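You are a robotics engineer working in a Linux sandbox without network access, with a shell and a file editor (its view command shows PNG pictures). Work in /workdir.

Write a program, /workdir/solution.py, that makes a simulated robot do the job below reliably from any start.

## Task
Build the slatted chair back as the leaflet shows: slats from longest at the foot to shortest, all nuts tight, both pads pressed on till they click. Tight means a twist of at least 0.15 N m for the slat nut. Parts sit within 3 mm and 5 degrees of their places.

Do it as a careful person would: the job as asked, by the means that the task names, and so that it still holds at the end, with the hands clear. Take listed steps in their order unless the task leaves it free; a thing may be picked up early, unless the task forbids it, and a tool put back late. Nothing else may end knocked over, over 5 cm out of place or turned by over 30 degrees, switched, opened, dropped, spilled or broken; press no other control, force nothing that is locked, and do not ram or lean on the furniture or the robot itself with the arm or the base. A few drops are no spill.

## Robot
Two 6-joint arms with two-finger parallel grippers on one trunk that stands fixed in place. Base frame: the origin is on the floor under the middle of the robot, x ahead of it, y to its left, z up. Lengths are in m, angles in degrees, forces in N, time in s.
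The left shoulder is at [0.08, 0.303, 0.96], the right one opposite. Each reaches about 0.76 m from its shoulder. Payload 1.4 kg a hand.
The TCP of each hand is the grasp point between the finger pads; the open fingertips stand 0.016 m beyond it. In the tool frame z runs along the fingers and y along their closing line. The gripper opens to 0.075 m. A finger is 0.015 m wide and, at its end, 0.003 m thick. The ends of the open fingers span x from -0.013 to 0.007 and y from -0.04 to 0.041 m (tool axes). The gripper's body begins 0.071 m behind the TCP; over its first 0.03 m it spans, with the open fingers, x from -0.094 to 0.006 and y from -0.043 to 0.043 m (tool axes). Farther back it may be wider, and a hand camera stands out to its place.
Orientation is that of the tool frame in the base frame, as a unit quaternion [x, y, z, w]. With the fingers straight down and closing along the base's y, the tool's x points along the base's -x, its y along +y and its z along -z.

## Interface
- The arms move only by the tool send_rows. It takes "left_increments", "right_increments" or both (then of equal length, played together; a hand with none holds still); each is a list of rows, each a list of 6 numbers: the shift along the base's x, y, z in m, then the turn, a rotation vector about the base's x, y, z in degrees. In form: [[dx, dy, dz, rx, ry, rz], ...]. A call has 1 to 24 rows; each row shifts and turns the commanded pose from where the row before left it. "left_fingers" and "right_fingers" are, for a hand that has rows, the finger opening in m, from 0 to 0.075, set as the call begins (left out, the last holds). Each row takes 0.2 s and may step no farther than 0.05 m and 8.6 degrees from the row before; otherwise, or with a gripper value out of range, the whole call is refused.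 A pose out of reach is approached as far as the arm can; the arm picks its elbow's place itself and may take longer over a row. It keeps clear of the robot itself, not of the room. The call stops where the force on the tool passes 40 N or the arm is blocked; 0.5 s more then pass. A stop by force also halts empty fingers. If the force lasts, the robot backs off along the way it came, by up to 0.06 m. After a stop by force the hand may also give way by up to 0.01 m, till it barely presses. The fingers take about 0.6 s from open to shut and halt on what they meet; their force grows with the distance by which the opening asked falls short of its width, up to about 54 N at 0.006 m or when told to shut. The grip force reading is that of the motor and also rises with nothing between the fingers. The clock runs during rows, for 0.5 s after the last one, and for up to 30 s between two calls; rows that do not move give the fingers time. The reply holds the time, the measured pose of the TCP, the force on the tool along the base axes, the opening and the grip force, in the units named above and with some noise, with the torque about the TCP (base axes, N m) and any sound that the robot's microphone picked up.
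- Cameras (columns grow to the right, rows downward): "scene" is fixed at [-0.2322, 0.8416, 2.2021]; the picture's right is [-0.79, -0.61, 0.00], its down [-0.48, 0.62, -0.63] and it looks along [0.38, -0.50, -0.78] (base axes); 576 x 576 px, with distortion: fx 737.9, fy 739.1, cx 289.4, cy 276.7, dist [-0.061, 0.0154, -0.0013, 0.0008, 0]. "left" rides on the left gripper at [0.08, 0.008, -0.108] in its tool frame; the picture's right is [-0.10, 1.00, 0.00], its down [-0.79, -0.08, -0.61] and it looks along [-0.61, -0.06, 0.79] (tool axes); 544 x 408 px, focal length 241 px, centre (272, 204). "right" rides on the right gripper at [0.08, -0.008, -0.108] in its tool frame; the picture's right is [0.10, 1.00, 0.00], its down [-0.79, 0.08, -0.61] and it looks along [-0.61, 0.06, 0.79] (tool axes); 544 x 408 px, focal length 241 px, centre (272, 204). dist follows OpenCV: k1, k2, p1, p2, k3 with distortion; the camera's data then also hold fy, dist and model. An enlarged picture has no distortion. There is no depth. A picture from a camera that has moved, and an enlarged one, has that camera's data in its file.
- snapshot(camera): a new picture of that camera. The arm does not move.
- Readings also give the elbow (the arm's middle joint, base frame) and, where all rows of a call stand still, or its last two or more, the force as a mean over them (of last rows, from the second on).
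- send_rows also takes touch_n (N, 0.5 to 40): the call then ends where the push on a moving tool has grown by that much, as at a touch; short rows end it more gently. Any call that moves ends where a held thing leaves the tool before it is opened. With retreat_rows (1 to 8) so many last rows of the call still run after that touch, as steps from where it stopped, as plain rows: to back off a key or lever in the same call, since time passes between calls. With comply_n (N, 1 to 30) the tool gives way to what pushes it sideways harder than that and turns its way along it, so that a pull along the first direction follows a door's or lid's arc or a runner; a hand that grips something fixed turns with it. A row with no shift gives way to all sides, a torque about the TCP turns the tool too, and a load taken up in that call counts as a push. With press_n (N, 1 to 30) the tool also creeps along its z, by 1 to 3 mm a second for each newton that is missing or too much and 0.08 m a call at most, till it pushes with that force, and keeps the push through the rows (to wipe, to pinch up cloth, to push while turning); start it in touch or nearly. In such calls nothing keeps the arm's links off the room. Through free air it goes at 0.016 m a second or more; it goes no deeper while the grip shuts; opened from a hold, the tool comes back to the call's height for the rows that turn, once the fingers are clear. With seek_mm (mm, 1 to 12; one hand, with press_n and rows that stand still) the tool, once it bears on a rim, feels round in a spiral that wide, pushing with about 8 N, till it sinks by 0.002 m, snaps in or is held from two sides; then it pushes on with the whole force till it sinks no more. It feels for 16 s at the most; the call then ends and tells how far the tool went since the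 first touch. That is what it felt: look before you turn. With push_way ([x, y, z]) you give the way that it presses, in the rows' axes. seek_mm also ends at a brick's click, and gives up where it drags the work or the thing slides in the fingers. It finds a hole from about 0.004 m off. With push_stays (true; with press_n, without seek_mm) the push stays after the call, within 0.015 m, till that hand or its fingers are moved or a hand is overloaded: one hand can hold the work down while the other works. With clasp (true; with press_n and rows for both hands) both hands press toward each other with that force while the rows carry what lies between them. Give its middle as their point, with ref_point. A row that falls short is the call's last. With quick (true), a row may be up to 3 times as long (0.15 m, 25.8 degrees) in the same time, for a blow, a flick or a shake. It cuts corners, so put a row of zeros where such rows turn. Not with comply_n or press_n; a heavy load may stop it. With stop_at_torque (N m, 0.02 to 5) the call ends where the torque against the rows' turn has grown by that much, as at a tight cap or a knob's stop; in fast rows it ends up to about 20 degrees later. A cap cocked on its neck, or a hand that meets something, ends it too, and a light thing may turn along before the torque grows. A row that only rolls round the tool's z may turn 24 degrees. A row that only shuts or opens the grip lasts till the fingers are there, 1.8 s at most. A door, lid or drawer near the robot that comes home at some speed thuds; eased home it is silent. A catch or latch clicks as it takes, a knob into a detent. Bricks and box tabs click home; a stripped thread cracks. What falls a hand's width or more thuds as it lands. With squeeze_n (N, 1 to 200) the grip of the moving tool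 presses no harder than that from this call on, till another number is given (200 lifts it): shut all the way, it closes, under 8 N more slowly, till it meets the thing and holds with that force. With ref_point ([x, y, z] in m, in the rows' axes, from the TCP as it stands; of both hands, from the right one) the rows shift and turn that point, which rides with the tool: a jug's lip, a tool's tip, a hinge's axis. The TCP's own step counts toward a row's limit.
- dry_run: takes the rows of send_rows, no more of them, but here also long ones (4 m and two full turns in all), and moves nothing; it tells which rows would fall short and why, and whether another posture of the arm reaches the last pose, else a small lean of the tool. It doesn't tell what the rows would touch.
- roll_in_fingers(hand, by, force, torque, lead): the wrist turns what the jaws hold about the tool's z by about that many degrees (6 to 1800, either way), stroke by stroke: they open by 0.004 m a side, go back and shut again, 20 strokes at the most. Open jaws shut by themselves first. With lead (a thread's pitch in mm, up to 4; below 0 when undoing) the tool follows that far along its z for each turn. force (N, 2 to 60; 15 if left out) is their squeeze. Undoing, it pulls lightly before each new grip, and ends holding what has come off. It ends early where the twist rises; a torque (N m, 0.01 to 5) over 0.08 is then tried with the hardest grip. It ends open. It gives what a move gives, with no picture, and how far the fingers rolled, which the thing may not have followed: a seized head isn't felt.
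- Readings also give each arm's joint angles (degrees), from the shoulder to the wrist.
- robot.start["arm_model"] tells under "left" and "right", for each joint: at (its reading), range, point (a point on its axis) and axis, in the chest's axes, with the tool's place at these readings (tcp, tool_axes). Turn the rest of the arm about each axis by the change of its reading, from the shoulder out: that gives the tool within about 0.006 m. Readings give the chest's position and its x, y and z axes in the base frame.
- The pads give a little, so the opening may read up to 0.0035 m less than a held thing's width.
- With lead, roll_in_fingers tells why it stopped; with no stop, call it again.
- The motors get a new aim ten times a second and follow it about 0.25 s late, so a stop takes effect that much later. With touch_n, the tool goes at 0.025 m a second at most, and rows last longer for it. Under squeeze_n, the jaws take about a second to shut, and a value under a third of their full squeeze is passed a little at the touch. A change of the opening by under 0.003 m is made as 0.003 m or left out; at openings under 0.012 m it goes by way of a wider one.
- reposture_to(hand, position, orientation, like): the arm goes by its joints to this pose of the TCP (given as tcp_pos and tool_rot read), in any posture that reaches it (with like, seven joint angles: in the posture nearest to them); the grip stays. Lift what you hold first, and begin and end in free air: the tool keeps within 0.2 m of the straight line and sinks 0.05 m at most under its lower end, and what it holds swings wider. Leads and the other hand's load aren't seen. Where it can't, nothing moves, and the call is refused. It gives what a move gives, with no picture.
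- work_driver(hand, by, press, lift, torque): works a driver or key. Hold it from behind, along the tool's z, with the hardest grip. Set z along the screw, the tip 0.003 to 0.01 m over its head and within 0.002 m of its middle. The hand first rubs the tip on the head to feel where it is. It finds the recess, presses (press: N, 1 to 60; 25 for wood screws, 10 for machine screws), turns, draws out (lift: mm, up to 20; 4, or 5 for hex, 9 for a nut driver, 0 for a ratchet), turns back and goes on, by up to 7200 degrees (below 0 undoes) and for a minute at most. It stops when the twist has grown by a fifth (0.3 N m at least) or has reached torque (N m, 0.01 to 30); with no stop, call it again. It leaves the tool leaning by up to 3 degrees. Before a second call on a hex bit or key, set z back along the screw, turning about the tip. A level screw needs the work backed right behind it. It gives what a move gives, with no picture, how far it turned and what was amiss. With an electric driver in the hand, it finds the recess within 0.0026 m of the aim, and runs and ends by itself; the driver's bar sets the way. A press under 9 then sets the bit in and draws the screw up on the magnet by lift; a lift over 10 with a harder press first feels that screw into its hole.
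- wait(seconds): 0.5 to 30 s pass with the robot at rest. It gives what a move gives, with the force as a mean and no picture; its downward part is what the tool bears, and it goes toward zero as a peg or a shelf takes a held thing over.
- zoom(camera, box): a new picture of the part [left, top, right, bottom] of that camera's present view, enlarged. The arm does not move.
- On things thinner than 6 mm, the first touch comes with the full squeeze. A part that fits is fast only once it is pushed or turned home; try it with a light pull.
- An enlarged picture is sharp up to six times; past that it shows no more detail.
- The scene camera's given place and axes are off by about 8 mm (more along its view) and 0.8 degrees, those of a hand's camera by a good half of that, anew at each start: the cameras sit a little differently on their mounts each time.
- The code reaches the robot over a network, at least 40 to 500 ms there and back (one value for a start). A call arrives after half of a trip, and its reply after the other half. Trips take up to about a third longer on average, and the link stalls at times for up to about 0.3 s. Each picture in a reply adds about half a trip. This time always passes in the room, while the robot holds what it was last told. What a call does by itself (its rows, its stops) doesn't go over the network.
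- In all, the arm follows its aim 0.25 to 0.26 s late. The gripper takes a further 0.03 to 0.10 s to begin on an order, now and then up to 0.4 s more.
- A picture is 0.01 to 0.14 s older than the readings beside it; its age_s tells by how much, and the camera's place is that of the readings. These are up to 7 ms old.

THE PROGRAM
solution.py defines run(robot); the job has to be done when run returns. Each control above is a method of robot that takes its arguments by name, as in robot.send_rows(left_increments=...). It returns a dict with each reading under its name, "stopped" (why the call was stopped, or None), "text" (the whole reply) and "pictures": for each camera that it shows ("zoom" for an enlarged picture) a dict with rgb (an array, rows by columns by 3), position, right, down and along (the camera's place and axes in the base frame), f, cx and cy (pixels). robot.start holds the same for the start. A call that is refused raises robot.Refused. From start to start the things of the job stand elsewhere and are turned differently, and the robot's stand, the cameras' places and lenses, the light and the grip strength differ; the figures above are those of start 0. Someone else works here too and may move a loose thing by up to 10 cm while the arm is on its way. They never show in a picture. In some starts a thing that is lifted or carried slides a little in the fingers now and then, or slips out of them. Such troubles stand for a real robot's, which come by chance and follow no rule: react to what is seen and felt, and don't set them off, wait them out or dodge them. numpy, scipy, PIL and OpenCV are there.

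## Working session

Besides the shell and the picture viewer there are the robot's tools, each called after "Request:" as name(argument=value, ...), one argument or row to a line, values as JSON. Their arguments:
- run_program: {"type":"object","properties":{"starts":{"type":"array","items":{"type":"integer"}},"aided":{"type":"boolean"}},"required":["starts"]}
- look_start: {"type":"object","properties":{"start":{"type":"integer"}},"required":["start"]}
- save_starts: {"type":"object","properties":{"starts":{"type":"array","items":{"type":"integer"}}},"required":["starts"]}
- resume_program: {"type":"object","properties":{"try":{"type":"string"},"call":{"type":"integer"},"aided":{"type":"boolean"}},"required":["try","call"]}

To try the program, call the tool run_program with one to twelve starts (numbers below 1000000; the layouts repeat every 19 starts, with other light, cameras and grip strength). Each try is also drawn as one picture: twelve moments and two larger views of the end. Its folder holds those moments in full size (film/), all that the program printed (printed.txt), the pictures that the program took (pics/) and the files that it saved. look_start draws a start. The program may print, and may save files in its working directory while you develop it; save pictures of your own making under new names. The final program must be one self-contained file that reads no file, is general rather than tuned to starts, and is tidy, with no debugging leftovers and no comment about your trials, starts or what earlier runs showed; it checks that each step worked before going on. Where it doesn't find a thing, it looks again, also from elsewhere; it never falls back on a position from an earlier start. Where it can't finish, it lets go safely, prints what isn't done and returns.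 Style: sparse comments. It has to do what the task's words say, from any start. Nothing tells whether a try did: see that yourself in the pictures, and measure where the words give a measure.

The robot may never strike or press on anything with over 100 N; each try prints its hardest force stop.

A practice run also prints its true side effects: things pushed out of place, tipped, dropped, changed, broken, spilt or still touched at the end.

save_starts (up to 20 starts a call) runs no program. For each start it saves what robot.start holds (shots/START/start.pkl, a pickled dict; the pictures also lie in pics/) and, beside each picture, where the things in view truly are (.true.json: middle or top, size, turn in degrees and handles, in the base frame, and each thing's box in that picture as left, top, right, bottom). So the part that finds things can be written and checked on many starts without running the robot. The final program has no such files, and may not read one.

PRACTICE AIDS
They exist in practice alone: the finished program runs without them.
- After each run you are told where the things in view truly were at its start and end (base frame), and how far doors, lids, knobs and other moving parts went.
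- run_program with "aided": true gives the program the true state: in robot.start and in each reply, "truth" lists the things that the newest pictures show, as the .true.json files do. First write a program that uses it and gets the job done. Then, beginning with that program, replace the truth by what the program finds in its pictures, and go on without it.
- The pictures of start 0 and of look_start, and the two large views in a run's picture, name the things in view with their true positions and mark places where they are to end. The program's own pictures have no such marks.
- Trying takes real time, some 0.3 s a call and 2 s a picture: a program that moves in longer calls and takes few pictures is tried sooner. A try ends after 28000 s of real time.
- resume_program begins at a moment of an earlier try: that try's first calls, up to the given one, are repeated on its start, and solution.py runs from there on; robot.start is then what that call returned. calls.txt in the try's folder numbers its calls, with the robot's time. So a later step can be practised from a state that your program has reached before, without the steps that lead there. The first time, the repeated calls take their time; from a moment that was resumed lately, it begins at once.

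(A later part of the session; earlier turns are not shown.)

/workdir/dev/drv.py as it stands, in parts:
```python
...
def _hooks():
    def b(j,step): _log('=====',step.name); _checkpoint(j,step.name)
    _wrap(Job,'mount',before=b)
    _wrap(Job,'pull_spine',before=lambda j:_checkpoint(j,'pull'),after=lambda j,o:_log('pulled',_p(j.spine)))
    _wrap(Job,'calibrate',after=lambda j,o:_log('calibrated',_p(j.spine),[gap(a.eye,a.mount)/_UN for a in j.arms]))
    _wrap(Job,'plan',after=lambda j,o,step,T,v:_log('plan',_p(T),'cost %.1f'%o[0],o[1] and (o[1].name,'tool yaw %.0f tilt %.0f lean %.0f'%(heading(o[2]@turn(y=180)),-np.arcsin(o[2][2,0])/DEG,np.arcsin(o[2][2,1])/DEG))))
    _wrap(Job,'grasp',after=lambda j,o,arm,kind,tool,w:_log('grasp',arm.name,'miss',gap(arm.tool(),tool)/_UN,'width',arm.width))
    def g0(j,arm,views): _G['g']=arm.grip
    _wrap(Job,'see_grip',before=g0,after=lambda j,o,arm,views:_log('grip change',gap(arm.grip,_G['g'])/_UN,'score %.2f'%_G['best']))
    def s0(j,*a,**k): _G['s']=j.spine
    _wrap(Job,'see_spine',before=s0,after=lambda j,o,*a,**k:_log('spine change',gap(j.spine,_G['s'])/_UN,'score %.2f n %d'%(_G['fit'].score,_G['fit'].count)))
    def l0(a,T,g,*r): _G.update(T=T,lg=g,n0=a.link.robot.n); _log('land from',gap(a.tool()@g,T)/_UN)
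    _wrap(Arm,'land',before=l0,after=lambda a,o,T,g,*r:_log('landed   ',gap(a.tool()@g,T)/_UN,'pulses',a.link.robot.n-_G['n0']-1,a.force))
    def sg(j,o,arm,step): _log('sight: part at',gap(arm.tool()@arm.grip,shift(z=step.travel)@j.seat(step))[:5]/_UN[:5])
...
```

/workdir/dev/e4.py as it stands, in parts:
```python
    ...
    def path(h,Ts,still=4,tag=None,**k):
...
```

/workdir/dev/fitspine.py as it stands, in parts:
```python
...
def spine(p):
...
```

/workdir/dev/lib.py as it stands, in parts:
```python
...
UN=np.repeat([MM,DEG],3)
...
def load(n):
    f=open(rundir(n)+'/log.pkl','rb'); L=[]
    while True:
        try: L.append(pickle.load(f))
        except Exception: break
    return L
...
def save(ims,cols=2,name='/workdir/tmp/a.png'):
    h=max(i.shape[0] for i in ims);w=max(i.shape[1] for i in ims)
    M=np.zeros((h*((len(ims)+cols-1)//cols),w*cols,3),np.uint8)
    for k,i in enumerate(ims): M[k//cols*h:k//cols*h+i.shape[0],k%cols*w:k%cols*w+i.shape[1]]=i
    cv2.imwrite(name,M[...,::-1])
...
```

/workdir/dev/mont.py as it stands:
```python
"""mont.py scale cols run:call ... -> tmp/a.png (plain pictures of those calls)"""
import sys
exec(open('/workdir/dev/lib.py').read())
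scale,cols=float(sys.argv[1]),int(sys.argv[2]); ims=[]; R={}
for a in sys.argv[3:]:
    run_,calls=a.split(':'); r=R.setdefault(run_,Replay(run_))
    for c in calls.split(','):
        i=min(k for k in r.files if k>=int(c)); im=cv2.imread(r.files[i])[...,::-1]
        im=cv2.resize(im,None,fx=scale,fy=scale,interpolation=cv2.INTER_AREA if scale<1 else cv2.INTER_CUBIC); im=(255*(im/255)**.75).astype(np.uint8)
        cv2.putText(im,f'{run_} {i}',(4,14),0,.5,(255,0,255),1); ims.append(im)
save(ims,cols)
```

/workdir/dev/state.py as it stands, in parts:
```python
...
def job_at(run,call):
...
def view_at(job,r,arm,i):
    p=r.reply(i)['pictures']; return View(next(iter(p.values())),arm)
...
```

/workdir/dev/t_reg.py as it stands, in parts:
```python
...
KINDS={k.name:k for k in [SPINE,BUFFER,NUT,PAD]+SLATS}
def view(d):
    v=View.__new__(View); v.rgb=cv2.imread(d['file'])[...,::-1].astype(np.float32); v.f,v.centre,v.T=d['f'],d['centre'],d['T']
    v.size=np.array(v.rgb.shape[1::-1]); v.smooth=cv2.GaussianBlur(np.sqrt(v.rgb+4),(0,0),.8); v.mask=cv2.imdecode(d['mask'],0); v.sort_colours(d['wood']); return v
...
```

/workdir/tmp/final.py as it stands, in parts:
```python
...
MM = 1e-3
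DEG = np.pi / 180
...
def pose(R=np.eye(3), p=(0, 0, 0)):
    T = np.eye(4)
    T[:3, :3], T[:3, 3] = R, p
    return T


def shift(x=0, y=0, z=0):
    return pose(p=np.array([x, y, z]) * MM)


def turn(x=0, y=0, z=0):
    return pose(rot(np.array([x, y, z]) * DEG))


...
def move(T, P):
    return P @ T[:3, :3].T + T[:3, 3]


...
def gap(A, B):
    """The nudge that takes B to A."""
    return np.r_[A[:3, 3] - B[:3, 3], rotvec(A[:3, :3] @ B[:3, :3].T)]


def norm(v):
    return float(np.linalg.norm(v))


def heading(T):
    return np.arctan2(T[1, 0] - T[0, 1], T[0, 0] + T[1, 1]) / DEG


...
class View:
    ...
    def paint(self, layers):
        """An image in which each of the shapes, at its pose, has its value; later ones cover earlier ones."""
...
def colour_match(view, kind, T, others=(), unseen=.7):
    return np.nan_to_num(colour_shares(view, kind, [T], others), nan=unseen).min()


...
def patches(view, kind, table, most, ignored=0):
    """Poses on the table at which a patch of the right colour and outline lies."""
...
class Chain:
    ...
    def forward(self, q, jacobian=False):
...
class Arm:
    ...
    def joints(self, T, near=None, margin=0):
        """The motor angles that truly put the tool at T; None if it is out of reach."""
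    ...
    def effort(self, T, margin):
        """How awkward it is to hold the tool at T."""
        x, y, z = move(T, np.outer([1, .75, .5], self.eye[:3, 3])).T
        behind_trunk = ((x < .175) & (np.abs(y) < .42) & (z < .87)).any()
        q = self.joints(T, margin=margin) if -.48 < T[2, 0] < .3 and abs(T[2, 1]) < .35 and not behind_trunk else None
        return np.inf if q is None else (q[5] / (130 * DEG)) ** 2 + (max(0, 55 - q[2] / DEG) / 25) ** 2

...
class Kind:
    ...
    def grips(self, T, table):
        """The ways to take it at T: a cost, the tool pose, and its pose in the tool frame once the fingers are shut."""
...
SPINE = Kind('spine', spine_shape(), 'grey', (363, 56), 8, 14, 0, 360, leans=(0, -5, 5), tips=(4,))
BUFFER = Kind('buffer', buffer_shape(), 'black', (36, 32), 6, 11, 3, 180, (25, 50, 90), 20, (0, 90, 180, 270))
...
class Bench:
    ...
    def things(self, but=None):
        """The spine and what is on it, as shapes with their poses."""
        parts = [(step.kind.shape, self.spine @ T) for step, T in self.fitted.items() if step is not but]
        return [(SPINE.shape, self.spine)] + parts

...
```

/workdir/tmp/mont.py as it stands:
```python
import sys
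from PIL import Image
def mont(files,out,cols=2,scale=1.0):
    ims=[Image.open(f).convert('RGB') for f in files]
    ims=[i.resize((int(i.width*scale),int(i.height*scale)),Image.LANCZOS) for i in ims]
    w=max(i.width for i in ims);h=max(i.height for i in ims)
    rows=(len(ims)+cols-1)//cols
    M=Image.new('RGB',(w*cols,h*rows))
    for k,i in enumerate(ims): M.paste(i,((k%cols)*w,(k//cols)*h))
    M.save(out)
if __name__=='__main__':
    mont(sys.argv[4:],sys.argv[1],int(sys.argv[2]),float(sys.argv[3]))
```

```bash
cd /workdir; cat dev/state.py | head -40; sed -n 1,140p src/c_vision.py
```

```text
"""job_at(run, call): the Job of the current src, in the state that the run had when it asked for call+1; its link replays on from there"""
from lib import *
def source(run):
    src=open(rundir(run)+'/solution.py').read(); m=re.search(r'^_STATE=(\{.*)$',src,re.M); off=eval(m[1],{'nan':np.nan,'inf':np.inf})['n'] if m else 0
    sts=[eval(l,{'nan':np.nan,'inf':np.inf}) for l in open(rundir(run)+'/checkpoints.txt')]
    for s in sts: s['n']-=off
    return (src.replace(m[0],'') if m else src).replace('_STATE=None','_STATE=_ST'),sts
def job_at(run,call):
    src,sts=source(run)
    st=[s for s in sts if s['n']<=call and not s['name'].startswith(('insert','tighten','click','recover'))][-1]
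    r=Replay(run,call); r.n=st['n']
    i=max(i for i in range(r.n+1) if 'left_joint angles' in r.L[i][2]); r.start=r.last=r.L[i][2]
    G={'_ST':st}
    cwd=os.getcwd(); os.chdir('/workdir/tmp'); open('trace.txt','w'); exec(compile(src,'program.py','exec'),G)
    try: G['run'](r)
    except End as e: print('replayed to',r.n,e)
    os.chdir(cwd); old=G['_G']['job']; r.upto=10**9
    r.start={**old.link.reply,**old._model}; job=Job(r); H={}
    exec(open('/workdir/dev/drv.py').read().split('def _checkpoint')[0],globals(),H); globals().update(H)
    for k,v in vars(old).items():
        if k not in('link','arms','left','right','steps','_model','random'): setattr(job,k,_back(G['_plain'](v),job))
    for a,b in zip(job.arms,old.arms):
        for k,v in vars(b).items():
            if k not in('link','chain'): setattr(a,k,_back(G['_plain'](v),job))
    return job,r
def view_at(job,r,arm,i):
    p=r.reply(i)['pictures']; return View(next(iter(p.values())),arm)
def collect_from(run,checkpoint,method,upto=10**9):
    """replays from a checkpoint; returns the state before each call of a Job method(arm, views)"""
    src,sts=source(run)
    st=next(s for s in sts if s['name']==checkpoint); r=Replay(run,upto); r.n=st['n']
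    i=max(i for i in range(r.n+1) if 'left_joint angles' in r.L[i][2]); r.start=r.last=r.L[i][2]
    G={'_ST':st}; out=[]
    cwd=os.getcwd(); os.chdir('/workdir/tmp'); open('trace.txt','w'); exec(compile(src,'program.py','exec'),G)
    fn=getattr(G['Job'],method)
    def conv(v):
        u=View.__new__(View); u.__dict__.update({k:x for k,x in vars(v).items() if k!='colour'}); u.rgb=u.rgb.astype(np.uint8); u.smooth=None; return u
    def w(j,arm,views,*a,**k):
        o=dict(run=run,n=r.n,spine=j.spine,tool=arm.tool(),grip=arm.grip,held=arm.held and arm.held.name,fitted={s.name:T for s,T in j.fitted.items()},views=[conv(v) for v in views]); out.append(o)
        res=fn(j,arm,views,*a,**k); o['after']=arm.grip; return res
def ramp(x, a, b):
    return np.clip((x - a) / (b - a), 0, 1)


class View:
    """One picture, with the camera's true pose as far as it is known."""

    def __init__(self, picture, arm):
        self.rgb = np.asarray(picture['rgb']).astype(np.float32)
        self.f, self.centre = picture['f'], np.array([picture['cx'], picture['cy']]) - .5
        self.size = np.array(self.rgb.shape[1::-1])
        self.smooth = cv2.GaussianBlur(np.sqrt(self.rgb + 4), (0, 0), .8)
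        self.T, self.q, self.play = arm.camera(), arm.q, arm.play
        self.cover(arm.eye, arm.width, arm.eye_doubt)
        self.sort_colours(arm.wood)

    def cover(self, eye, width, margin):
        """Mask the gripper's body and, unless margin is None, its fingers."""
        self.mask = np.zeros(self.rgb.shape[:2], np.uint8)
        for rings in finger_pieces(width) if margin is not None else []:
            outline = cv2.convexHull(self.project(move(inv(eye), np.vstack(rings) * MM)).round().astype(np.int32))
            cv2.fillConvexPoly(self.mask, outline, 1)
            cv2.polylines(self.mask, [outline], True, 1, int(2 * margin * self.f / 130 + 3))
        self.mask[max(0, int(self.centre[1] + .33 * self.f)):] = 1

    def sort_colours(self, wood):
        """Rate each pixel against the table's colour, which is about wood."""
        logs = np.log(cv2.GaussianBlur(self.rgb, (0, 0), .7) + 4)
        tint = np.dstack([logs[..., 2] - logs[..., 0], logs[..., 1] - logs[..., 0], logs[..., 1]])
        bright = tint[(self.mask == 0) & (tint[..., 2] > np.percentile(tint[..., 2], 50))]
        for width in (.2, .1):
            like = bright[(np.abs(bright[:, :2] - wood[:2]) < width).all(1)]
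            if len(like) > 3000:
                wood = np.median(like, 0)
        self.wood = wood
        cool, green, light = np.moveaxis(tint - wood, 2, 0)
        teal = (ramp(green, .14, .22) * ramp(green - cool / 3, .05, .11)
                * ramp(cool - green, .45, .3) * ramp(cool - green, -.15, -.03))
        grey = ramp(cool, .1, .22) * ramp(green - .5 * cool, .2, .1) * ramp(cool, .75, .6) * ramp(light, -1, -.7)
        board, rough = ramp(cool, -.18, -.3), cv2.morphologyEx(light, cv2.MORPH_GRADIENT, np.ones((5, 5)))
        self.colour = {
            'teal': teal,
            'grey': grey * (1 - teal),
            'black': ramp(light, -.6, -1.1) * ramp(cool, -.3, -.1) * ramp(green, .5, .35),
            'board': board,
            'bare board': board * ramp(rough, .22, .14),
            'brass': ramp(cool, -.55, -.8),
            'table': ramp(np.abs(cool), .25, .15) * ramp(green, .2, .1) * ramp(light, -1.8, -1.4)}

    def project(self, P):
        return self.f * P[..., :2] / np.maximum(P[..., 2:], 1e-3) + self.centre

    def free(self, uv, margin=3):
        inside = ((uv >= margin) & (uv < self.size - 1 - margin)).all(-1)
        ij = np.clip(uv, 0, self.size - 1).round().astype(int)
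        return inside & (self.mask[ij[..., 1], ij[..., 0]] == 0)

    def shows(self, P):
        """Whether the world points P are all in sight, and from well above."""
        return self.free(self.project(move(inv(self.T), P))).all() and unit(self.T[:3, 3] - P.mean(0))[2] > .65

    def sample(self, uv, image=None):
        uv = uv.astype(np.float32)
        return cv2.remap(self.smooth if image is None else image, uv[..., 0], uv[..., 1], cv2.INTER_LINEAR,
                         borderMode=cv2.BORDER_REPLICATE)

    def probe(self, colour, P, ignored=0):
        """How much the world points P have this colour, and which of them are in sight."""
        uv = self.project(move(inv(self.T), P))
        value = self.sample(uv.reshape(-1, uv.shape[-2], 2), self.colour[colour] * (1 - ignored))
        return value.reshape(uv.shape[:-1]), self.free(uv, 1)

    def paint(self, layers):
        """An image in which each of the shapes, at its pose, has its value; later ones cover earlier ones."""
        image = np.zeros_like(self.mask)
        for shape, T, value in layers:
            for corners in shape.corners:
                ahead = move(inv(self.T) @ T, corners)
                ahead[:, 2] = np.maximum(ahead[:, 2], .01)
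                cv2.fillConvexPoly(image, cv2.convexHull(self.project(ahead).round().astype(np.int32)), int(value))
        return image

    def border(self, colour, shape, T):
        """How much of this colour is missing just inside the outline of a shape at T, and present just outside it."""
        inside, scale, shares = self.paint([(shape, T, 1)]), self.f * MM / norm((T - self.T)[:3, 3]), []
        for side, wanted in ((inside, 1), (1 - inside, 0)):
            apart = cv2.distanceTransform(side, cv2.DIST_L2, 3) - 1.5
            band = (apart > scale / 2) & (apart < 4.5 * scale) & (self.mask == 0)
            shares.append(np.abs(self.colour[colour][band] - wanted).sum() / max(band.sum(), 1))
        return shares

    @staticmethod
    def strength(step):
        grey = step.mean(-1)
        return np.sqrt(grey ** 2 + 3 * ((step - grey[..., None]) ** 2).sum(-1))

    def steps_across(self, uv, normal, reach, keep=4):
        """The strongest steps in colour along each normal: their offsets in pixels and their strengths."""
        line = uv[:, None] + np.arange(-reach - 1, reach + 2)[:, None] * normal[:, None]
        along = normal[:, None, ::-1] * [1, -1]
        colours = sum(self.sample(line + t * along) for t in (-1.5, 0, 1.5)) / 3
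        g = self.strength(colours[:, 2:] - colours[:, :-2]) * self.free(line[:, 1:-1], 1)
        before, here, after = g[:, :-2], g[:, 1:-1], g[:, 2:]
        peak = np.where((here >= before) & (here > after) & (before > 0) & (after > 0), here, 0)
        fine = np.clip(.5 * (before - after) / np.minimum(before - 2 * here + after, -1e-6), -.5, .5)
        k = np.argsort(-peak, 1)[:, :keep]
        return k + 1 - reach + np.take_along_axis(fine, k, 1), np.take_along_axis(peak, k, 1)

    def hidden(self, P, others, grow=1):
        hidden = np.zeros(len(P), bool)
        for shape, T in others:
            hidden[~hidden] = shape.hides(move(inv(T), self.T[:3, 3]), move(inv(T), P[~hidden]), grow)
        return hidden

    def edges(self, shape, T, others=()):
        """The edge points in sight of a shape at T: their indices, pixels, normals and pixels per mm."""
        C = inv(self.T) @ T
        i = np.where(shape.visible(inv(C)[:3, 3]))[0]
        P = move(C, shape.P[i])
        uv, scale = self.project(P), self.f * MM / np.maximum(P[:, 2], .02)
        along = self.project(P + shape.D[i] @ C[:3, :3].T * MM) - uv
        ok = self.free(uv) & (P[:, 2] > .02) & (np.linalg.norm(along, axis=1) > .2 * scale)
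        ok[ok] = ~self.hidden(move(T, shape.P[i[ok]]), others)
        return i[ok], uv[ok], unit(along[ok])[:, ::-1] * [1, -1], scale[ok]


@dataclass
class Fit:
    T: np.ndarray
    information: np.ndarray
    score: float
    count: int


NO_FIT = Fit(np.eye(4), np.zeros((6, 6)), 0, 0)


def best_fit(fits):
    return max(fits, key=lambda found: found.score, default=NO_FIT)
```

```bash
cd /workdir/dev; cat > t_77.py <<'E'
from state import *
job,r=job_at('47_77',196)
arm=job.right
print('spine',job.spine[:3,3]/MM,'table',job.table)
for a in job.arms: print(a.name,'base',a.errors[:6]/UN,'joints',a.errors[6:12]/DEG,'mount',a.errors[12:18]/UN, 'tool-read',gap(a.tool(),a.chain.forward(a.q))/UN)
wide=view_at(job,r,arm,197)
kinds = [SPINE] + [step.kind for step in job.fitted]
layers = [(shape, T, other.colour == 'black') for other, (shape, T) in zip(kinds, job.things())]
for T in patches(wide,BUFFER,job.table,10,wide.paint(layers)): print(T[:3,3]/MM,colour_match(wide,BUFFER,T,job.things(),0))
save([np.dstack([255*wide.colour['black']]*3),wide.rgb])
T=pose(p=[.208,-.224,.7465])@turn(z=88)
import collections
for cost,tool,grip in sorted(BUFFER.grips(T,job.table),key=lambda e:e[0]):
    x, y, z = move(tool, np.outer([1, .75, .5], arm.eye[:3, 3])).T
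    behind=((x < .175) & (np.abs(y) < .42) & (z < .87)).any()
    q=arm.joints(tool,margin=-100)
    if q is None: print('%.1f'%cost,'yaw %.0f'%heading(tool@turn(y=180)),'none'); continue
    X=(arm.chain.forward(q) @ shift(-38, 0, -86))[:3, 3]; ft=norm(np.maximum([X[0] - .11, abs(X[1]) - .41, X[2] - .865], 0)) / MM
    print('%.1f'%cost,'yaw %.0f tilt %.0f'%(heading(tool@turn(y=180)),np.degrees(np.arcsin(tool[2,0]))),'behind',behind,'q',(q/DEG).round(),'trunk %.0f'%ft,'effort',arm.effort(tool,1))
print(arm.chain.low/DEG,arm.chain.high/DEG)
E
python3 t_77.py 2>&1 | cut -c1-220 | head -60
```

```text
replayed to 196 log ends
spine [310.08  -6.79 745.71] table 0.7456912025295839
left base [-0.63  4.83 -3.09  0.31 -0.85  0.1 ] joints [ 0.24  0.74 -0.69  0.01 -1.52  2.94] mount [-2.8   3.82 -8.8   0.54 -0.37 -0.4 ] tool-read [-6.24 -1.4   8.38 -1.3  -2.11  2.15]
right base [ 0.63 -4.83  3.09  0.02 -1.06 -0.07] joints [-0.28  0.93  0.8  -0.61  0.16  1.71] mount [-6.77  3.78 -8.85  0.3  -0.69 -0.14] tool-read [-19.85  -6.81   8.04   0.83   0.95  -1.62]
[652.   374.   748.69] 0.8890199502309164
[ 556.   -310.    748.69] 0.4320519765218099
[ 530.   -416.    748.69] 0.6178545422024198
[574.   186.   748.69] 0.444848895072937
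[ 528.   -456.    748.69] 0.5604040225346884
[638.   218.   748.69] 0.2975495457649231
[ 474.   -426.    748.69] 0.6824989954630534
[ 436.   -388.    748.69] 0.6949716647466024
[ 436.   -422.    748.69] 0.65199826558431
[654.   442.   748.69] 0.7154808044433594
0.0 yaw 88 tilt -0 behind False q [ 37.  14. 150.  15.  89. -53.] trunk 117 effort inf
0.0 yaw -92 tilt -0 behind False q [ 14.   9. 158.  14.  90. 104.] trunk 118 effort inf
0.0 yaw -2 tilt -0 behind True q [ 22.  17. 146.  16.  90.  22.] trunk 155 effort inf
0.0 yaw 178 none
0.2 yaw 88 tilt -8 behind False q [ 31.  10. 155.  10.  82. -58.] trunk 117 effort inf
0.2 yaw -92 tilt -8 behind False q [ 21.   9. 155.  19.  97. 112.] trunk 118 effort inf
0.2 yaw -2 tilt -8 behind True q [ 25.  11. 153.   8.  94.  25.] trunk 141 effort inf
0.2 yaw 88 tilt 8 behind False q [ 42.  19. 145.  20.  95. -48.] trunk 117 effort inf
0.2 yaw -92 tilt 8 behind False q [  6.  10. 160.   9.  82.  96.] trunk 118 effort inf
0.2 yaw -2 tilt 8 behind True q [ 20.  23. 139.  25.  87.  20.] trunk 167 effort inf
0.2 yaw 178 none
0.2 yaw 178 none
0.8 yaw 88 tilt -15 behind False q [ 26.   7. 158.   7.  76. -63.] trunk 117 effort inf
0.8 yaw -92 tilt -15 behind False q [ 27.  12. 151.  25. 103. 119.] trunk 119 effort inf
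0.8 yaw -2 tilt -15 behind True q [ 28.   6. 159.   1.  97.  27.] trunk 129 effort inf
0.8 yaw 178 none
0.9 yaw 88 tilt 16 behind False q [ 46.  25. 140.  26. 100. -43.] trunk 117 effort inf
0.9 yaw -92 tilt 16 behind False q [ -2.  14. 160.   6.  74.  88.] trunk 118 effort inf
0.9 yaw -2 tilt 16 behind True q [ 18.  30. 131.  33.  85.  17.] trunk 179 effort inf
0.9 yaw 178 none
1.5 yaw 88 tilt -21 behind False q [ 20.   5. 160.   5.  70. -68.] trunk 117 effort inf
1.5 yaw -92 tilt -21 behind False q [ 32.  15. 148.  30. 107. 124.] trunk 119 effort inf
1.5 yaw -2 tilt -21 behind True q [ 31.   3. 165.  -6. 101.  29.] trunk 118 effort inf
1.5 yaw 178 none
2.4 yaw 88 tilt -27 behind False q [ 14.   6. 162.   4.  63. -74.] trunk 117 effort inf
2.4 yaw -92 none
2.4 yaw -2 tilt -27 behind True q [ 35.   1. 169. -13. 106.  32.] trunk 107 effort inf
2.4 yaw 178 none
[-148.  -88.    2.  -88.    2. -118.] [173. 118. 175.  88. 178. 118.]
```

```bash
cd /workdir; grep -l dry_run dev/*.py; for d in runs/*_start1 runs/*_start20 runs/*_start39 runs/*_start58; do [ -f $d/trace.txt ] && { echo $d; grep "plan \[ *2[0-4][0-9]" $d/trace.txt | cut -c1-150 | tail -6; }; done 2>/dev/null | tail -30
```

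```text
dev/e8.py
runs/012_start1
runs/030_start1
 119  220.1 plan [ 208.05 -440.74  748.86] yaw 99.0 slope 0.4 cost 0.5 ('right', 'tool yaw -81 tilt 0 lean -0')
 122  225.1 plan [ 208.63 -440.43  748.8 ] yaw 99.1 slope 0.1 cost 0.4 ('right', 'tool yaw -81 tilt -0 lean -0')
 190  303.9 plan [ 216.21 -331.5   748.85] yaw -135.6 slope 0.4 cost 0.8 ('right', 'tool yaw -46 tilt -0 lean -0')
 193  308.5 plan [ 216.65 -330.74  747.9 ] yaw -136.1 slope 0.3 cost 0.4 ('right', 'tool yaw -46 tilt -0 lean -0')
 352  480.7 plan [ 206.33 -221.92  747.83] yaw 87.9 slope 0.4 cost 0.3 ('right', 'tool yaw -2 tilt -0 lean -0')
 355  486.8 plan [ 206.01 -221.72  747.38] yaw 87.9 slope 0.4 cost 0.2 ('right', 'tool yaw -2 tilt -0 lean -0')
runs/035_start1
  58  136.6 plan [ 209.5  -438.14  749.04] yaw 99.0 slope 0.0 cost 0.5 ('right', 'tool yaw -81 tilt 8 lean -0')
 129  234.3 plan [ 215.13 -327.36  760.83] yaw -133.9 slope 20.8 cost 1.4 ('right', 'tool yaw 47 tilt 8 lean 6')
 132  249.1 plan [ 216.88 -329.42  747.48] yaw -135.7 slope 0.7 cost 0.6 ('right', 'tool yaw -46 tilt 0 lean -1')
 135  254.4 plan [ 216.71 -329.11  747.86] yaw -136.1 slope 0.3 cost 0.4 ('right', 'tool yaw -46 tilt 0 lean -0')
 244  545.8 plan [ 205.31 -218.81  746.33] yaw 87.9 slope 0.3 cost 0.2 ('right', 'tool yaw -2 tilt 0 lean 0')
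 247  563.5 plan [ 205.81 -219.66  746.57] yaw 87.8 slope 0.3 cost 0.2 ('right', 'tool yaw -2 tilt 0 lean -0')
runs/043_start58
  56  128.6 plan [ 216.02 -437.55  748.11] yaw 99.6 slope 0.1 cost 0.5 ('right', 'tool yaw -80 tilt 0 lean -0')
  59  136.6 plan [ 214.06 -438.37  748.82] yaw 99.7 slope 0.3 cost 0.5 ('right', 'tool yaw -80 tilt 8 lean -0')
 183  341.1 plan [ 223.52 -328.25  748.76] yaw 44.6 slope 0.3 cost 0.4 ('right', 'tool yaw -45 tilt 0 lean 0')
 186  354.2 plan [ 222.06 -329.08  747.81] yaw 44.4 slope 0.4 cost 0.4 ('right', 'tool yaw -46 tilt 0 lean -0')
 393  944.5 plan [ 211.27 -217.72  747.17] yaw -91.8 slope 0.3 cost 1.0 ('right', 'tool yaw -2 tilt -16 lean -0')
 396  951.3 plan [ 210.   -219.57  747.69] yaw -91.7 slope 0.4 cost 1.0 ('right', 'tool yaw -2 tilt -16 lean -0')
```

```bash
cd /workdir; grep -l behind_trunk src_0*/d_arm.py; grep -l behind_trunk runs/*/solution.py | head -3; cat dev/e8.py | head -40; grep -n "effort(" src/*.py | cut -c1-170; sed -n '/^ 24[4-9]/p;/^ 25[0-9]/p' runs/035_start1/trace.txt | cut -c1-160
```

```text
src_043/d_arm.py
src_047/d_arm.py
runs/041_start42/solution.py
runs/042_start51/solution.py
runs/043_start58/solution.py
@_guard
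def run(job):
    job.park(job.left); a=job.right; a.go(pose(p=[.4,-.2,.88])@down()); T0=a.chain.forward(a.aim); rng=np.random.default_rng(0); n=0
    while n<700:
        v=rng.uniform([.17,-.6,.755,-115,-6,-10],[.36,.2,.93,115,27,10]); T=pose(p=v[:3])@down(*v[3:])
        sw=np.arctan2(v[1]+.3,v[0]-.06)/DEG
        if abs(v[3]-sw)>115: continue
        q=a.chain.solve(T,np.radians([sw,30,100,50,90,sw-v[3]]))
        if q is None or (q<a.chain.low+.02).any() or (q>a.chain.high-.02).any() or q[2]<30*DEG: continue
        r=job.link.robot.dry_run(right_increments=[(gap(T,T0)/np.repeat([1,DEG],3)).tolist()]); n+=1
        open('dry.txt','a').write(repr((v.tolist(),q.tolist(),r['text']))+'\n')
src/d_arm.py:108:    def effort(self, T, margin):
src/g_job.py:32:        effort = arm.effort(T, margin)
src/g_job.py:46:                effort += arm.effort(shift(z=25) @ T, margin)
src/g_job.py:256:            options.append(self.best_pick(SPINE, T, lambda arm, grip: abs(x) / 30 + arm.effort(goal @ inv(grip), 1)))
src/g_job.py:313:                        and self.holding(arm, T, arm.width + 30, 3) + arm.effort(shift(z=25) @ T, 3) < 2):
src/g_job.py:406:            options.append((arm.effort(T, 2) + abs(yaw - (0, 60, -60)[side]) / 15 + tilt / 10 + far, arm, T))
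src/g_job.py:480:            options.append((abs(yaw) / 45 + (tilt / 10) ** 2 + arm.effort(T, 2) + arm.effort(shift(z=-45) @ T, 0), T))
 244  545.8 recognise buffer 0.74 n 554 [ 205.31 -218.81  746.33] yaw 87.9 slope 0.3 moved [ 1.31 -4.81 -1.06  0.1   0.32 -2.12]
 244  545.8 plan [ 205.31 -218.81  746.33] yaw 87.9 slope 0.3 cost 0.2 ('right', 'tool yaw -2 tilt 0 lean 0')
 247  563.5 recognise buffer 0.82 n 526 [ 205.81 -219.66  746.57] yaw 87.8 slope 0.3 moved [ 0.5  -0.85  0.24 -0.21  0.01 -0.09]
 247  563.5 plan [ 205.81 -219.66  746.57] yaw 87.8 slope 0.3 cost 0.2 ('right', 'tool yaw -2 tilt 0 lean -0')
 249  567.4 pushed: miss [-0.3   0.16  1.03  0.04  0.   -0.16] force [ 0.75 -0.19  0.86]
 250  569.6 grasp right miss [-2.15 -0.07 -0.53  0.02  0.07 -0.16] width 34.4
 253  571.8 grip change [-2.77 -0.05 -0.1   0.94 -0.46  0.38] score 0.84
 253  571.8 insert right
 256  574.8 grip change [ 0.03 -0.05 -0.04  0.2   0.02  0.15] score 0.84
 256  574.8 spine change [-0.58  0.01 -0.39 -0.09 -0.14 -0.04] score 0.70 n 508
 256  574.8 sight: part at [ 3.13 -1.02 35.01 -0.06  0.07]
 259  580.5 pushed: miss [-0.62 -0.24 -1.04  0.08 -0.19 -0.12] force [-0.15 -0.14  0.73]
```

```bash
cd /workdir; for s in 42 51; do echo == $s; cat runs/040_start$s/printed.txt | head -8 | cut -c1-120; grep -n "TROUBLE" runs/040_start$s/trace.txt | head -5 | cut -c1-150; done; grep -l "not to be seen in" runs/040*/printed.txt; ls runs/*/dry.txt; python3 - <<'E'
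import glob,collections,re,numpy as np
f=glob.glob('/workdir/runs/*/dry.txt')[0]
R=[eval(l) for l in open(f)]
c=collections.Counter(re.sub(r'[-\d.]+','#',t)[:160] for _,_,t in R)
for k,v in c.most_common(6): print(v,k)
E
```

```text
== 42
Trying again: the extra long slat slipped out of the left hand.
Trying again: no extra long slat is to be seen within reach.
Trying again: no extra long slat is to be seen within reach.
Trying again: no extra long slat is to be seen within reach.
Trying again: no extra long slat is to be seen within reach.
Trying again: no extra long slat is to be seen within reach.
Trying again: no extra long slat is to be seen within reach.
FAILED Trouble('it went wrong too often')
161: 263  443.2 TROUBLE in go : the extra long slat slipped out of the left hand
190: 324  613.5 TROUBLE in pick : no extra long slat is to be seen within reach
216: 374  755.6 TROUBLE in pick : no extra long slat is to be seen within reach
238: 421  887.2 TROUBLE in pick : no extra long slat is to be seen within reach
268: 488 1083.8 TROUBLE in pick : no extra long slat is to be seen within reach
== 51
Trying again: the extra long slat slipped out of the left hand.
Trying again: no medium slat is to be seen within reach.
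Trying again: no medium slat is to be seen within reach.
Trying again: no medium slat is to be seen within reach.
Trying again: no medium slat is to be seen within reach.
Trying again: no medium slat is to be seen within reach.
Trying again: no medium slat is to be seen within reach.
Trying again: no medium slat is to be seen within reach.
156: 261  472.7 TROUBLE in go : the extra long slat slipped out of the left hand
242: 406  790.0 TROUBLE in pick : no medium slat is to be seen within reach
264: 455  939.6 TROUBLE in pick : no medium slat is to be seen within reach
289: 510 1110.0 TROUBLE in pick : no medium slat is to be seen within reach
313: 565 1276.7 TROUBLE in pick : no medium slat is to be seen within reach
runs/012_start1/dry.txt
runs/014_start1/dry.txt
604 every row is in reach
49 right hand would fall short: row # (row #: the arm would meet the robot's body; short by # m and # degrees; no clear posture reaches the last pose from here; it
44 right hand would fall short: row # (row #: the arm would meet the robot's body; short by # m and # degrees; no clear posture reaches the last pose from here)
3 right hand would fall short: row # (row #: the arm would meet the robot's body; short by # m and # degrees; another posture of the arm reaches the last pose)
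```

```bash
cd /workdir/dev; cat > t_trunk.py <<'E'
from lib import *
for d in sorted(glob.glob('/workdir/runs/0[34][0359]_*'))+sorted(glob.glob('/workdir/runs/047_*')):
    if not os.path.exists(d+'/log.pkl'): continue
    run='%d_%s'%(int(d.split('/')[-1][:3]),d.split('start')[-1]); L=load(run); out=[]
    for i,(name,k,r) in enumerate(L):
        if name=='snapshot':
            for c,p in r['pictures'].items():
                x,y,z=p['position']
                if x<.185 and z<.9 and abs(y)<.45: out.append((x+.3*(z-.87),i,f'{i}:({x:.3f},{y:.2f},{z:.3f})'))
    if out: print(run,len(out),' '.join(o[2] for o in sorted(out)[:3]))
E
python3 t_trunk.py | head -50 | cut -c1-150
```

```text
35_14 1 1683:(0.154,0.17,0.892)
40_52 1 1671:(0.136,0.18,0.889)
43_73 1 1606:(0.170,0.16,0.895)
```

```bash
cd /workdir; python3 dev/mont.py .7 3 40_52:1671 35_14:1683 43_73:1606; head -8 runs/040_start52/printed.txt | cut -c1-150; awk '$1>=1660 && $1<=1700' runs/040_start52/trace.txt | cut -c1-170 | head -24; grep -h "meet the robot\|! \[" runs/040_start*/trace.txt | grep -v heard | cut -c1-220 | head
```

```text
Trying again: the right hand does not reach.
Trying again: the spine is not where it was.
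1660 2414.3 grasp right miss [-1.26 -0.94 -0.42  0.6  -0.53 -0.07] width 50.7
1663 2417.0 grip change [ 0.   -0.07  1.03  0.46 -0.31 -0.46] score 0.84
1663 2417.0 insert right
1667 2424.7 grip change [-0.04 -0.03  0.05  0.07 -0.04  0.  ] score 0.84
1667 2424.7 spine change [ 0.59 -2.61  0.46 -0.01 -0.13 -0.47] score 0.82 n 268
1667 2424.7 sight: part at [-0.5   4.84 46.12 -1.53 -0.52]
1670 2431.3 pushed: miss [-3.81 -4.39 -3.27 -0.91  0.37  0.13] force [-0.42 -0.29  0.32]
1672 2431.3 grip change [ 11.1  -21.3  -19.2   -1.04  31.86   0.82] score 0.73
1672 2431.3 TROUBLE in see_spine : the spine is not where it was
1672 2431.3 recover
1678 2451.6 look left [330.75  99.59] from [252.71 150.05 912.02] yaw 1.6 slope 20.9
1678 2451.6 spine change [-2.09  1.63 -1.61  0.1   0.1   0.36] score 0.80 n 167
1678 2451.6 ===== pad 2
1680 2451.6 grip change [-11.22  21.35  22.17   0.17 -35.93  -1.12] score 0.84
1680 2451.6 insert right
1685 2464.5 grip change [-0.6  -0.15  3.03  0.29 -4.   -0.29] score 0.78
1685 2464.5 spine change [ 0.13  1.5   0.25  0.21 -0.04  0.23] score 0.82 n 252
1685 2464.5 sight: part at [ 3.26 -4.82 45.27 -5.45  0.9 ]
1688 2471.1 pushed: miss [-2.78 -4.11 -1.87 -0.93  0.03  0.24] force [-1.71 -4.01 -0.48]
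1690 2471.1 grip change [-0.25  0.09  0.06 -0.3  -0.41  0.1 ] score 0.83
1690 2471.1 spine change [-2.47 -1.87  2.16 -0.15  0.26 -0.37] score 0.78 n 287
1690 2471.1 sight: part at [-2.86 -4.25  2.21  0.92 -2.  ]
1690 2471.1 land from [-2.86 -4.25  3.01  0.2  -0.25  0.54]
1696 2479.4 landed    [ 0.34 -2.21 -6.38  1.05 -1.04  0.54] pulses 5 [ 1.05  2.87 -0.11]
 263  441.5    ! ['stopped in row 6 (left hand): the held thing left the tool; the commanded pose is now the measured one']
 363  625.1    ! ['stopped in row 7 (left hand): the held thing left the tool; the commanded pose is now the measured one']
 813 1210.7    ! ["left hand out of reach, approached as far as the arm can: row 1 (row 1: the arm can't take that pose from this"]
 249  460.2    ! ['stopped in row 7 (left hand): the held thing left the tool; the commanded pose is now the measured one']
 261  470.8    ! ['stopped in row 7 (left hand): the held thing left the tool; the commanded pose is now the measured one']
 244  476.7    ! ["left hand out of reach, approached as far as the arm can: row 8 (row 8: the arm would meet the robot's body; s"]
```

View /workdir/tmp/a.png

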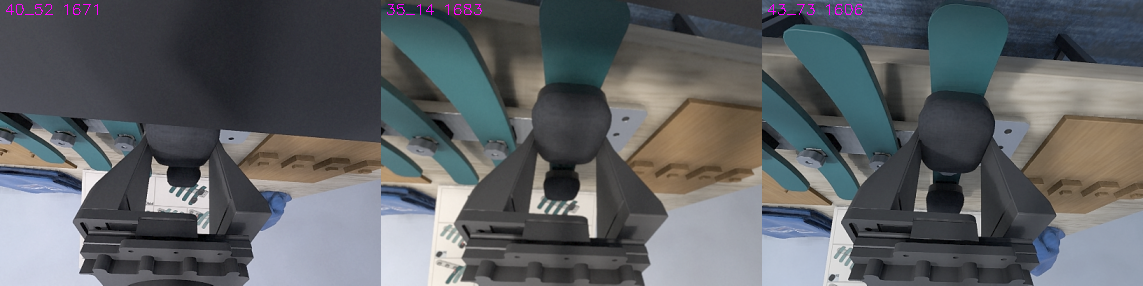

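```bash
cd /workdir/dev; cat > t_77.py <<'E'
from state import *
job,r=job_at('47_77',196)
arm=job.right
wide=view_at(job,r,arm,197)
pickle.dump((wide,job.table),open('/workdir/tmp/v77.pkl','wb'))
save([np.dstack([255*wide.colour['black']]*3),wide.rgb])
logs=np.log(wide.rgb+4); print(wide.wood)
for (u,v) in [(362,42),(350,55),(330,50),(390,50),(400,30),(362,20),(362,80),(220,200),(440,132)]:
    l=logs[v-1:v+2,u-1:u+2].mean((0,1)); print(u,v,np.array([l[2]-l[0],l[1]-l[0],l[1]])-wide.wood)
E
python3 t_77.py 2>&1 | cut -c1-220 | head -60
```

```text
replayed to 196 log ends
[-0.19 -0.06  5.19]
362 42 [ 0.35  0.11 -2.2 ]
350 55 [ 0.29  0.12 -2.14]
330 50 [ 0.1   0.04 -0.87]
390 50 [ 0.08  0.03 -0.94]
400 30 [ 0.06  0.03 -1.04]
362 20 [ 0.09  0.03 -1.05]
362 80 [ 0.01  0.   -0.33]
220 200 [ 0.27  0.08 -1.26]
440 132 [ 0.23  0.06 -1.83]
```

View /workdir/tmp/a.png

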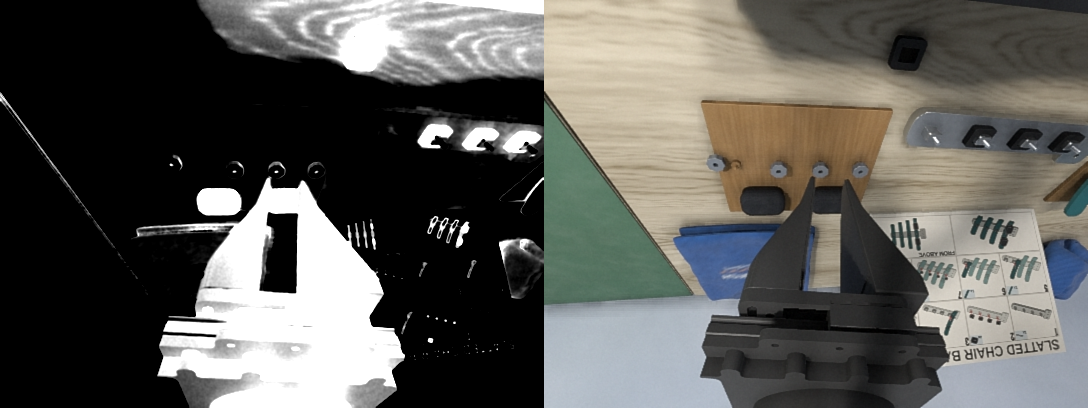

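```bash
cd /workdir; sed -n 205,243p src/c_vision.py; ls reg; cat dev/mkreg.py | head -30; grep -n "'black'\|kind.colour" src/*.py | cut -c1-140
```

```text
def colour_match(view, kind, T, others=(), unseen=.7):
    return np.nan_to_num(colour_shares(view, kind, [T], others), nan=unseen).min()


def colours_agree(views, kind, T, others, unseen):
    """Whether a part at T has its colours; a small one that is not flat is told by its outline or its brass."""
    if kind.long and views[0].border(kind.colour, kind.shape, T)[0] > .07:
        return False
    if slope(T) < 15 or kind.long:
        return colour_match(views[0], kind, T, others, unseen) > .6
    if not colour_shares(views[0], kind, [T], others)[0, 0] > .5:
        return False
    brass = move(T, kind.shape.brass)
    if not len(brass):
        return views[-1].border(kind.colour, kind.shape, T)[1] < .35
    brass = brass[~views[-1].hidden(brass, [(kind.shape, T), *others], -.3)]
    return len(brass) < 8 or views[-1].probe('brass', brass)[0].sum() > 1


def along_sight(view, T, rise):
    """The pose T moved along its line of sight until it is rise mm higher."""
    ray = (T - view.T)[:3, 3]
    return pose(p=ray / ray[2] * rise * MM) @ T


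def centred(view, kind, T, pitch):
    """Tip a slat by pitch and slide it over its patch of colour until its hole and its ends agree."""
    ray = (T - view.T)[:3, 3]
    x, y, _ = T[:3, 0] - ray / ray[2] * np.tan(pitch * DEG)
    T = pose(p=T[:3, 3]) @ turn(z=np.arctan2(y, x) / DEG)
    poses = np.array([along_sight(view, T, rise) @ turn(z=yaw) @ turn(y=pitch)
                      for rise in (0, 6, 12, -6, -13, -20) for yaw in (0, -3, 3)])
    shifts = np.array([shift(along, across) for along in range(-60, 61, 3) for across in (-8, -4, 0, 4, 8)])
    poses = (poses[:, None] @ shifts).reshape(-1, 4, 4)
    closed, _ = view.probe(kind.colour, (poses @ shift(z=SLAT_HEIGHT))[:, :3, 3])
    scores = np.nan_to_num(colour_shares(view, kind, poses)).sum(1) - closed
    best = poses[scores > scores.max() - .05]
    return best[np.argmin(np.linalg.norm(best[:, :3, 3] - np.median(best[:, :3, 3], 0), axis=1))]

40_38.pkl
40_41.pkl
40_42.pkl
40_44.pkl
40_47.pkl
40_48.pkl
40_49.pkl
40_50.pkl
40_51.pkl
40_52.pkl
40_53.pkl
40_55.pkl
"""mkreg.py run... : replays runs with their own program and stores the inputs of every recognise call, with the truth"""
import sys,pickle,io,contextlib
exec(open('/workdir/dev/lib.py').read())
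for run_ in sys.argv[1:]:
    t0=time.time(); r=Replay(run_); G={}; src=open(rundir(run_)+'/solution.py').read(); d=f'/workdir/tmp/w{os.getpid()}'; os.makedirs(d,exist_ok=True); os.chdir(d); open('trace.txt','w')
    exec(compile(src,'program.py','exec'),G); out=[]
    pic=G['Arm'].picture
    def picture(a,*x,**k):
        w=a.wood.copy(); v=pic(a,*x,**k); v.n=r.n; v.wood0=w; return v
    G['Arm'].picture=picture
    names={id(k.shape):k.name for k in [G['SPINE'],G['BUFFER'],G['NUT'],G['PAD']]+G['SLATS']}
    f0=G['recognise']
    def rec(views,kind,T,reach,others=(),fresh=False):
        f=f0(views,kind,T,reach,others,fresh); fr=sys._getframe(1)
        while fr.f_code.co_name not in('pick','sits','parts_in'): fr=fr.f_back
        out.append(dict(run=run_,by=fr.f_code.co_name,n=r.n,kind=kind.name,T=T,reach=reach,fresh=fresh,others=[(names[id(s)],U) for s,U in others],
            views=[dict(file=r.files[v.n],n=v.n,f=v.f,centre=v.centre,T=v.T,wood=v.wood0,mask=cv2.imencode('.png',v.mask)[1]) for v in views],
            old=f and (f.T,f.score),truth=r.L[views[0].n][2].get('truth',[]),
            spine=next(t for i in range(r.n,-1,-1) for t in r.L[i][2].get('truth',[]) if 'spine' in t['name'])))
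        return f
    G['recognise']=rec
    try:
        with contextlib.redirect_stdout(io.StringIO()): G['run'](r)
    except End as e: print(e)
    pickle.dump(out,open(f'/workdir/reg/{run_}.pkl','wb')); print(run_,len(out),r.n,len(r.L),'%.0fs'%(time.time()-t0),flush=True)
src/c_vision.py:44:            'black': ramp(light, -.6, -1.1) * ramp(cool, -.3, -.1) * ramp(green, .5, .35),
src/c_vision.py:198:        value, seen = view.probe(kind.colour, P)
src/c_vision.py:211:    if kind.long and views[0].border(kind.colour, kind.shape, T)[0] > .07:
src/c_vision.py:219:        return views[-1].border(kind.colour, kind.shape, T)[1] < .35
src/c_vision.py:239:    closed, _ = view.probe(kind.colour, (poses @ shift(z=SLAT_HEIGHT))[:, :3, 3])
src/c_vision.py:249:    value, seen = view.probe(kind.colour, np.dstack([*grid, np.full(grid[0].shape, table + kind.middle * MM)]), ignored)
src/e_parts.py:61:BUFFER = Kind('buffer', buffer_shape(), 'black', (36, 32), 6, 11, 3, 180, (25, 50, 90), 20, (0, 90, 180, 270))
src/e_parts.py:63:PAD = Kind('pad', pad_shape(), 'black', (74, 52), 15, 27, 9, 180, (20, 40), 30, leans=range(-15, 16, 3), tips=(3,))
src/g_job.py:116:        layers = [(shape, T, other.colour == kind.colour) for other, (shape, T) in zip(kinds, self.things())]
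```

```bash
cd /workdir/dev; cat > t_black.py <<'E'
from t_reg import *
def tints(v):
    logs=np.log(cv2.GaussianBlur(v.rgb,(0,0),.7)+4)
    return np.moveaxis(np.dstack([logs[...,2]-logs[...,0],logs[...,1]-logs[...,0],logs[...,1]])-v.wood,2,0)
out=[]
for f in sorted(glob.glob('/workdir/reg/*.pkl')):
    for c in pickle.load(open(f,'rb')):
        if c['kind'] not in('buffer','pad') or not c['old'] or c['by']=='sits': continue
        kind=KINDS[c['kind']]
        for d in c['views'][:1]:
            v=view(d); t=tints(v); inside=v.paint([(kind.shape,c['old'][0],1)])
            a=(cv2.distanceTransform(inside,cv2.DIST_L2,3)>2.5)&(v.mask==0); b=cv2.distanceTransform(1-inside,cv2.DIST_L2,3); b=(b>4)&(b<10)&(v.mask==0)
            if a.sum()>20: out.append((f[-9:-4],c['kind'],c['n'],t[:,a][:,::3],t[:,b][:,::3]))
pickle.dump(out,open('/workdir/tmp/black.pkl','wb'))
for run in sorted({o[0] for o in out}):
    for k in('buffer','pad'):
        O=[o for o in out if o[0]==run and o[1]==k]
        if not O: continue
        med=np.array([np.r_[np.median(o[3],1),np.median(o[4],1)] for o in O])
        print(run,k,len(O),'in cool',med[:,0].min().round(2),med[:,0].max().round(2),'light',med[:,2].min().round(2),med[:,2].max().round(2),'| out darkest',med[np.argmin(med[:,5]),3:])
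E
time python3 t_black.py | cut -c1-150
```

```text
40_38 buffer 8 in cool 0.14 0.22 light -1.45 -1.31 | out darkest [-0.45 -0.19 -0.57]
40_38 pad 5 in cool 0.26 0.3 light -1.64 -1.17 | out darkest [-0.43 -0.18 -0.89]
40_41 buffer 11 in cool 0.14 0.21 light -1.35 -1.12 | out darkest [-0.41 -0.17 -0.59]
40_41 pad 4 in cool 0.25 0.29 light -1.61 -1.21 | out darkest [-0.41 -0.17 -0.65]
40_42 buffer 8 in cool 0.14 0.22 light -1.49 -0.96 | out darkest [-0.01 -0.01 -0.24]
40_44 buffer 9 in cool 0.16 0.2 light -1.5 -1.22 | out darkest [-0.42 -0.18 -0.67]
40_44 pad 5 in cool 0.26 0.34 light -1.53 -1.29 | out darkest [-0.42 -0.18 -0.72]
40_47 buffer 9 in cool 0.1 0.21 light -1.42 -0.86 | out darkest [-0.43 -0.19 -0.57]
40_47 pad 6 in cool 0.23 0.32 light -1.41 -1.04 | out darkest [-0.45 -0.19 -0.64]
40_48 buffer 8 in cool 0.14 0.25 light -1.66 -1.1 | out darkest [-0.13 -0.06 -0.46]
40_48 pad 7 in cool 0.28 0.31 light -1.77 -1.25 | out darkest [-0.4  -0.16 -0.84]
40_49 buffer 10 in cool 0.12 0.2 light -1.53 -1.19 | out darkest [-0.42 -0.18 -0.68]
40_50 buffer 8 in cool 0.11 0.2 light -1.57 -1.05 | out darkest [-0.46 -0.19 -0.61]
40_50 pad 4 in cool 0.18 0.24 light -1.7 -1.46 | out darkest [-0.46 -0.19 -0.77]
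40_51 buffer 8 in cool 0.16 0.21 light -1.42 -1.09 | out darkest [-0.11 -0.05 -0.55]
40_52 buffer 12 in cool 0.18 0.22 light -1.42 -0.92 | out darkest [-0.44 -0.18 -0.48]
40_52 pad 5 in cool 0.17 0.32 light -1.45 -1.21 | out darkest [-0.42 -0.18 -0.63]
40_53 buffer 8 in cool 0.16 0.22 light -1.34 -1.19 | out darkest [-0.4  -0.17 -0.57]
40_53 pad 5 in cool 0.28 0.32 light -1.58 -1.23 | out darkest [-0.42 -0.18 -0.84]
40_55 buffer 17 in cool -0.0 0.22 light -1.72 -0.5 | out darkest [ 0.29  0.11 -1.26]
40_55 pad 7 in cool 0.26 0.29 light -1.6 -1.26 | out darkest [-0.42 -0.18 -0.72]
real	0m5.733s
user	0m5.505s
sys	0m0.128s
```

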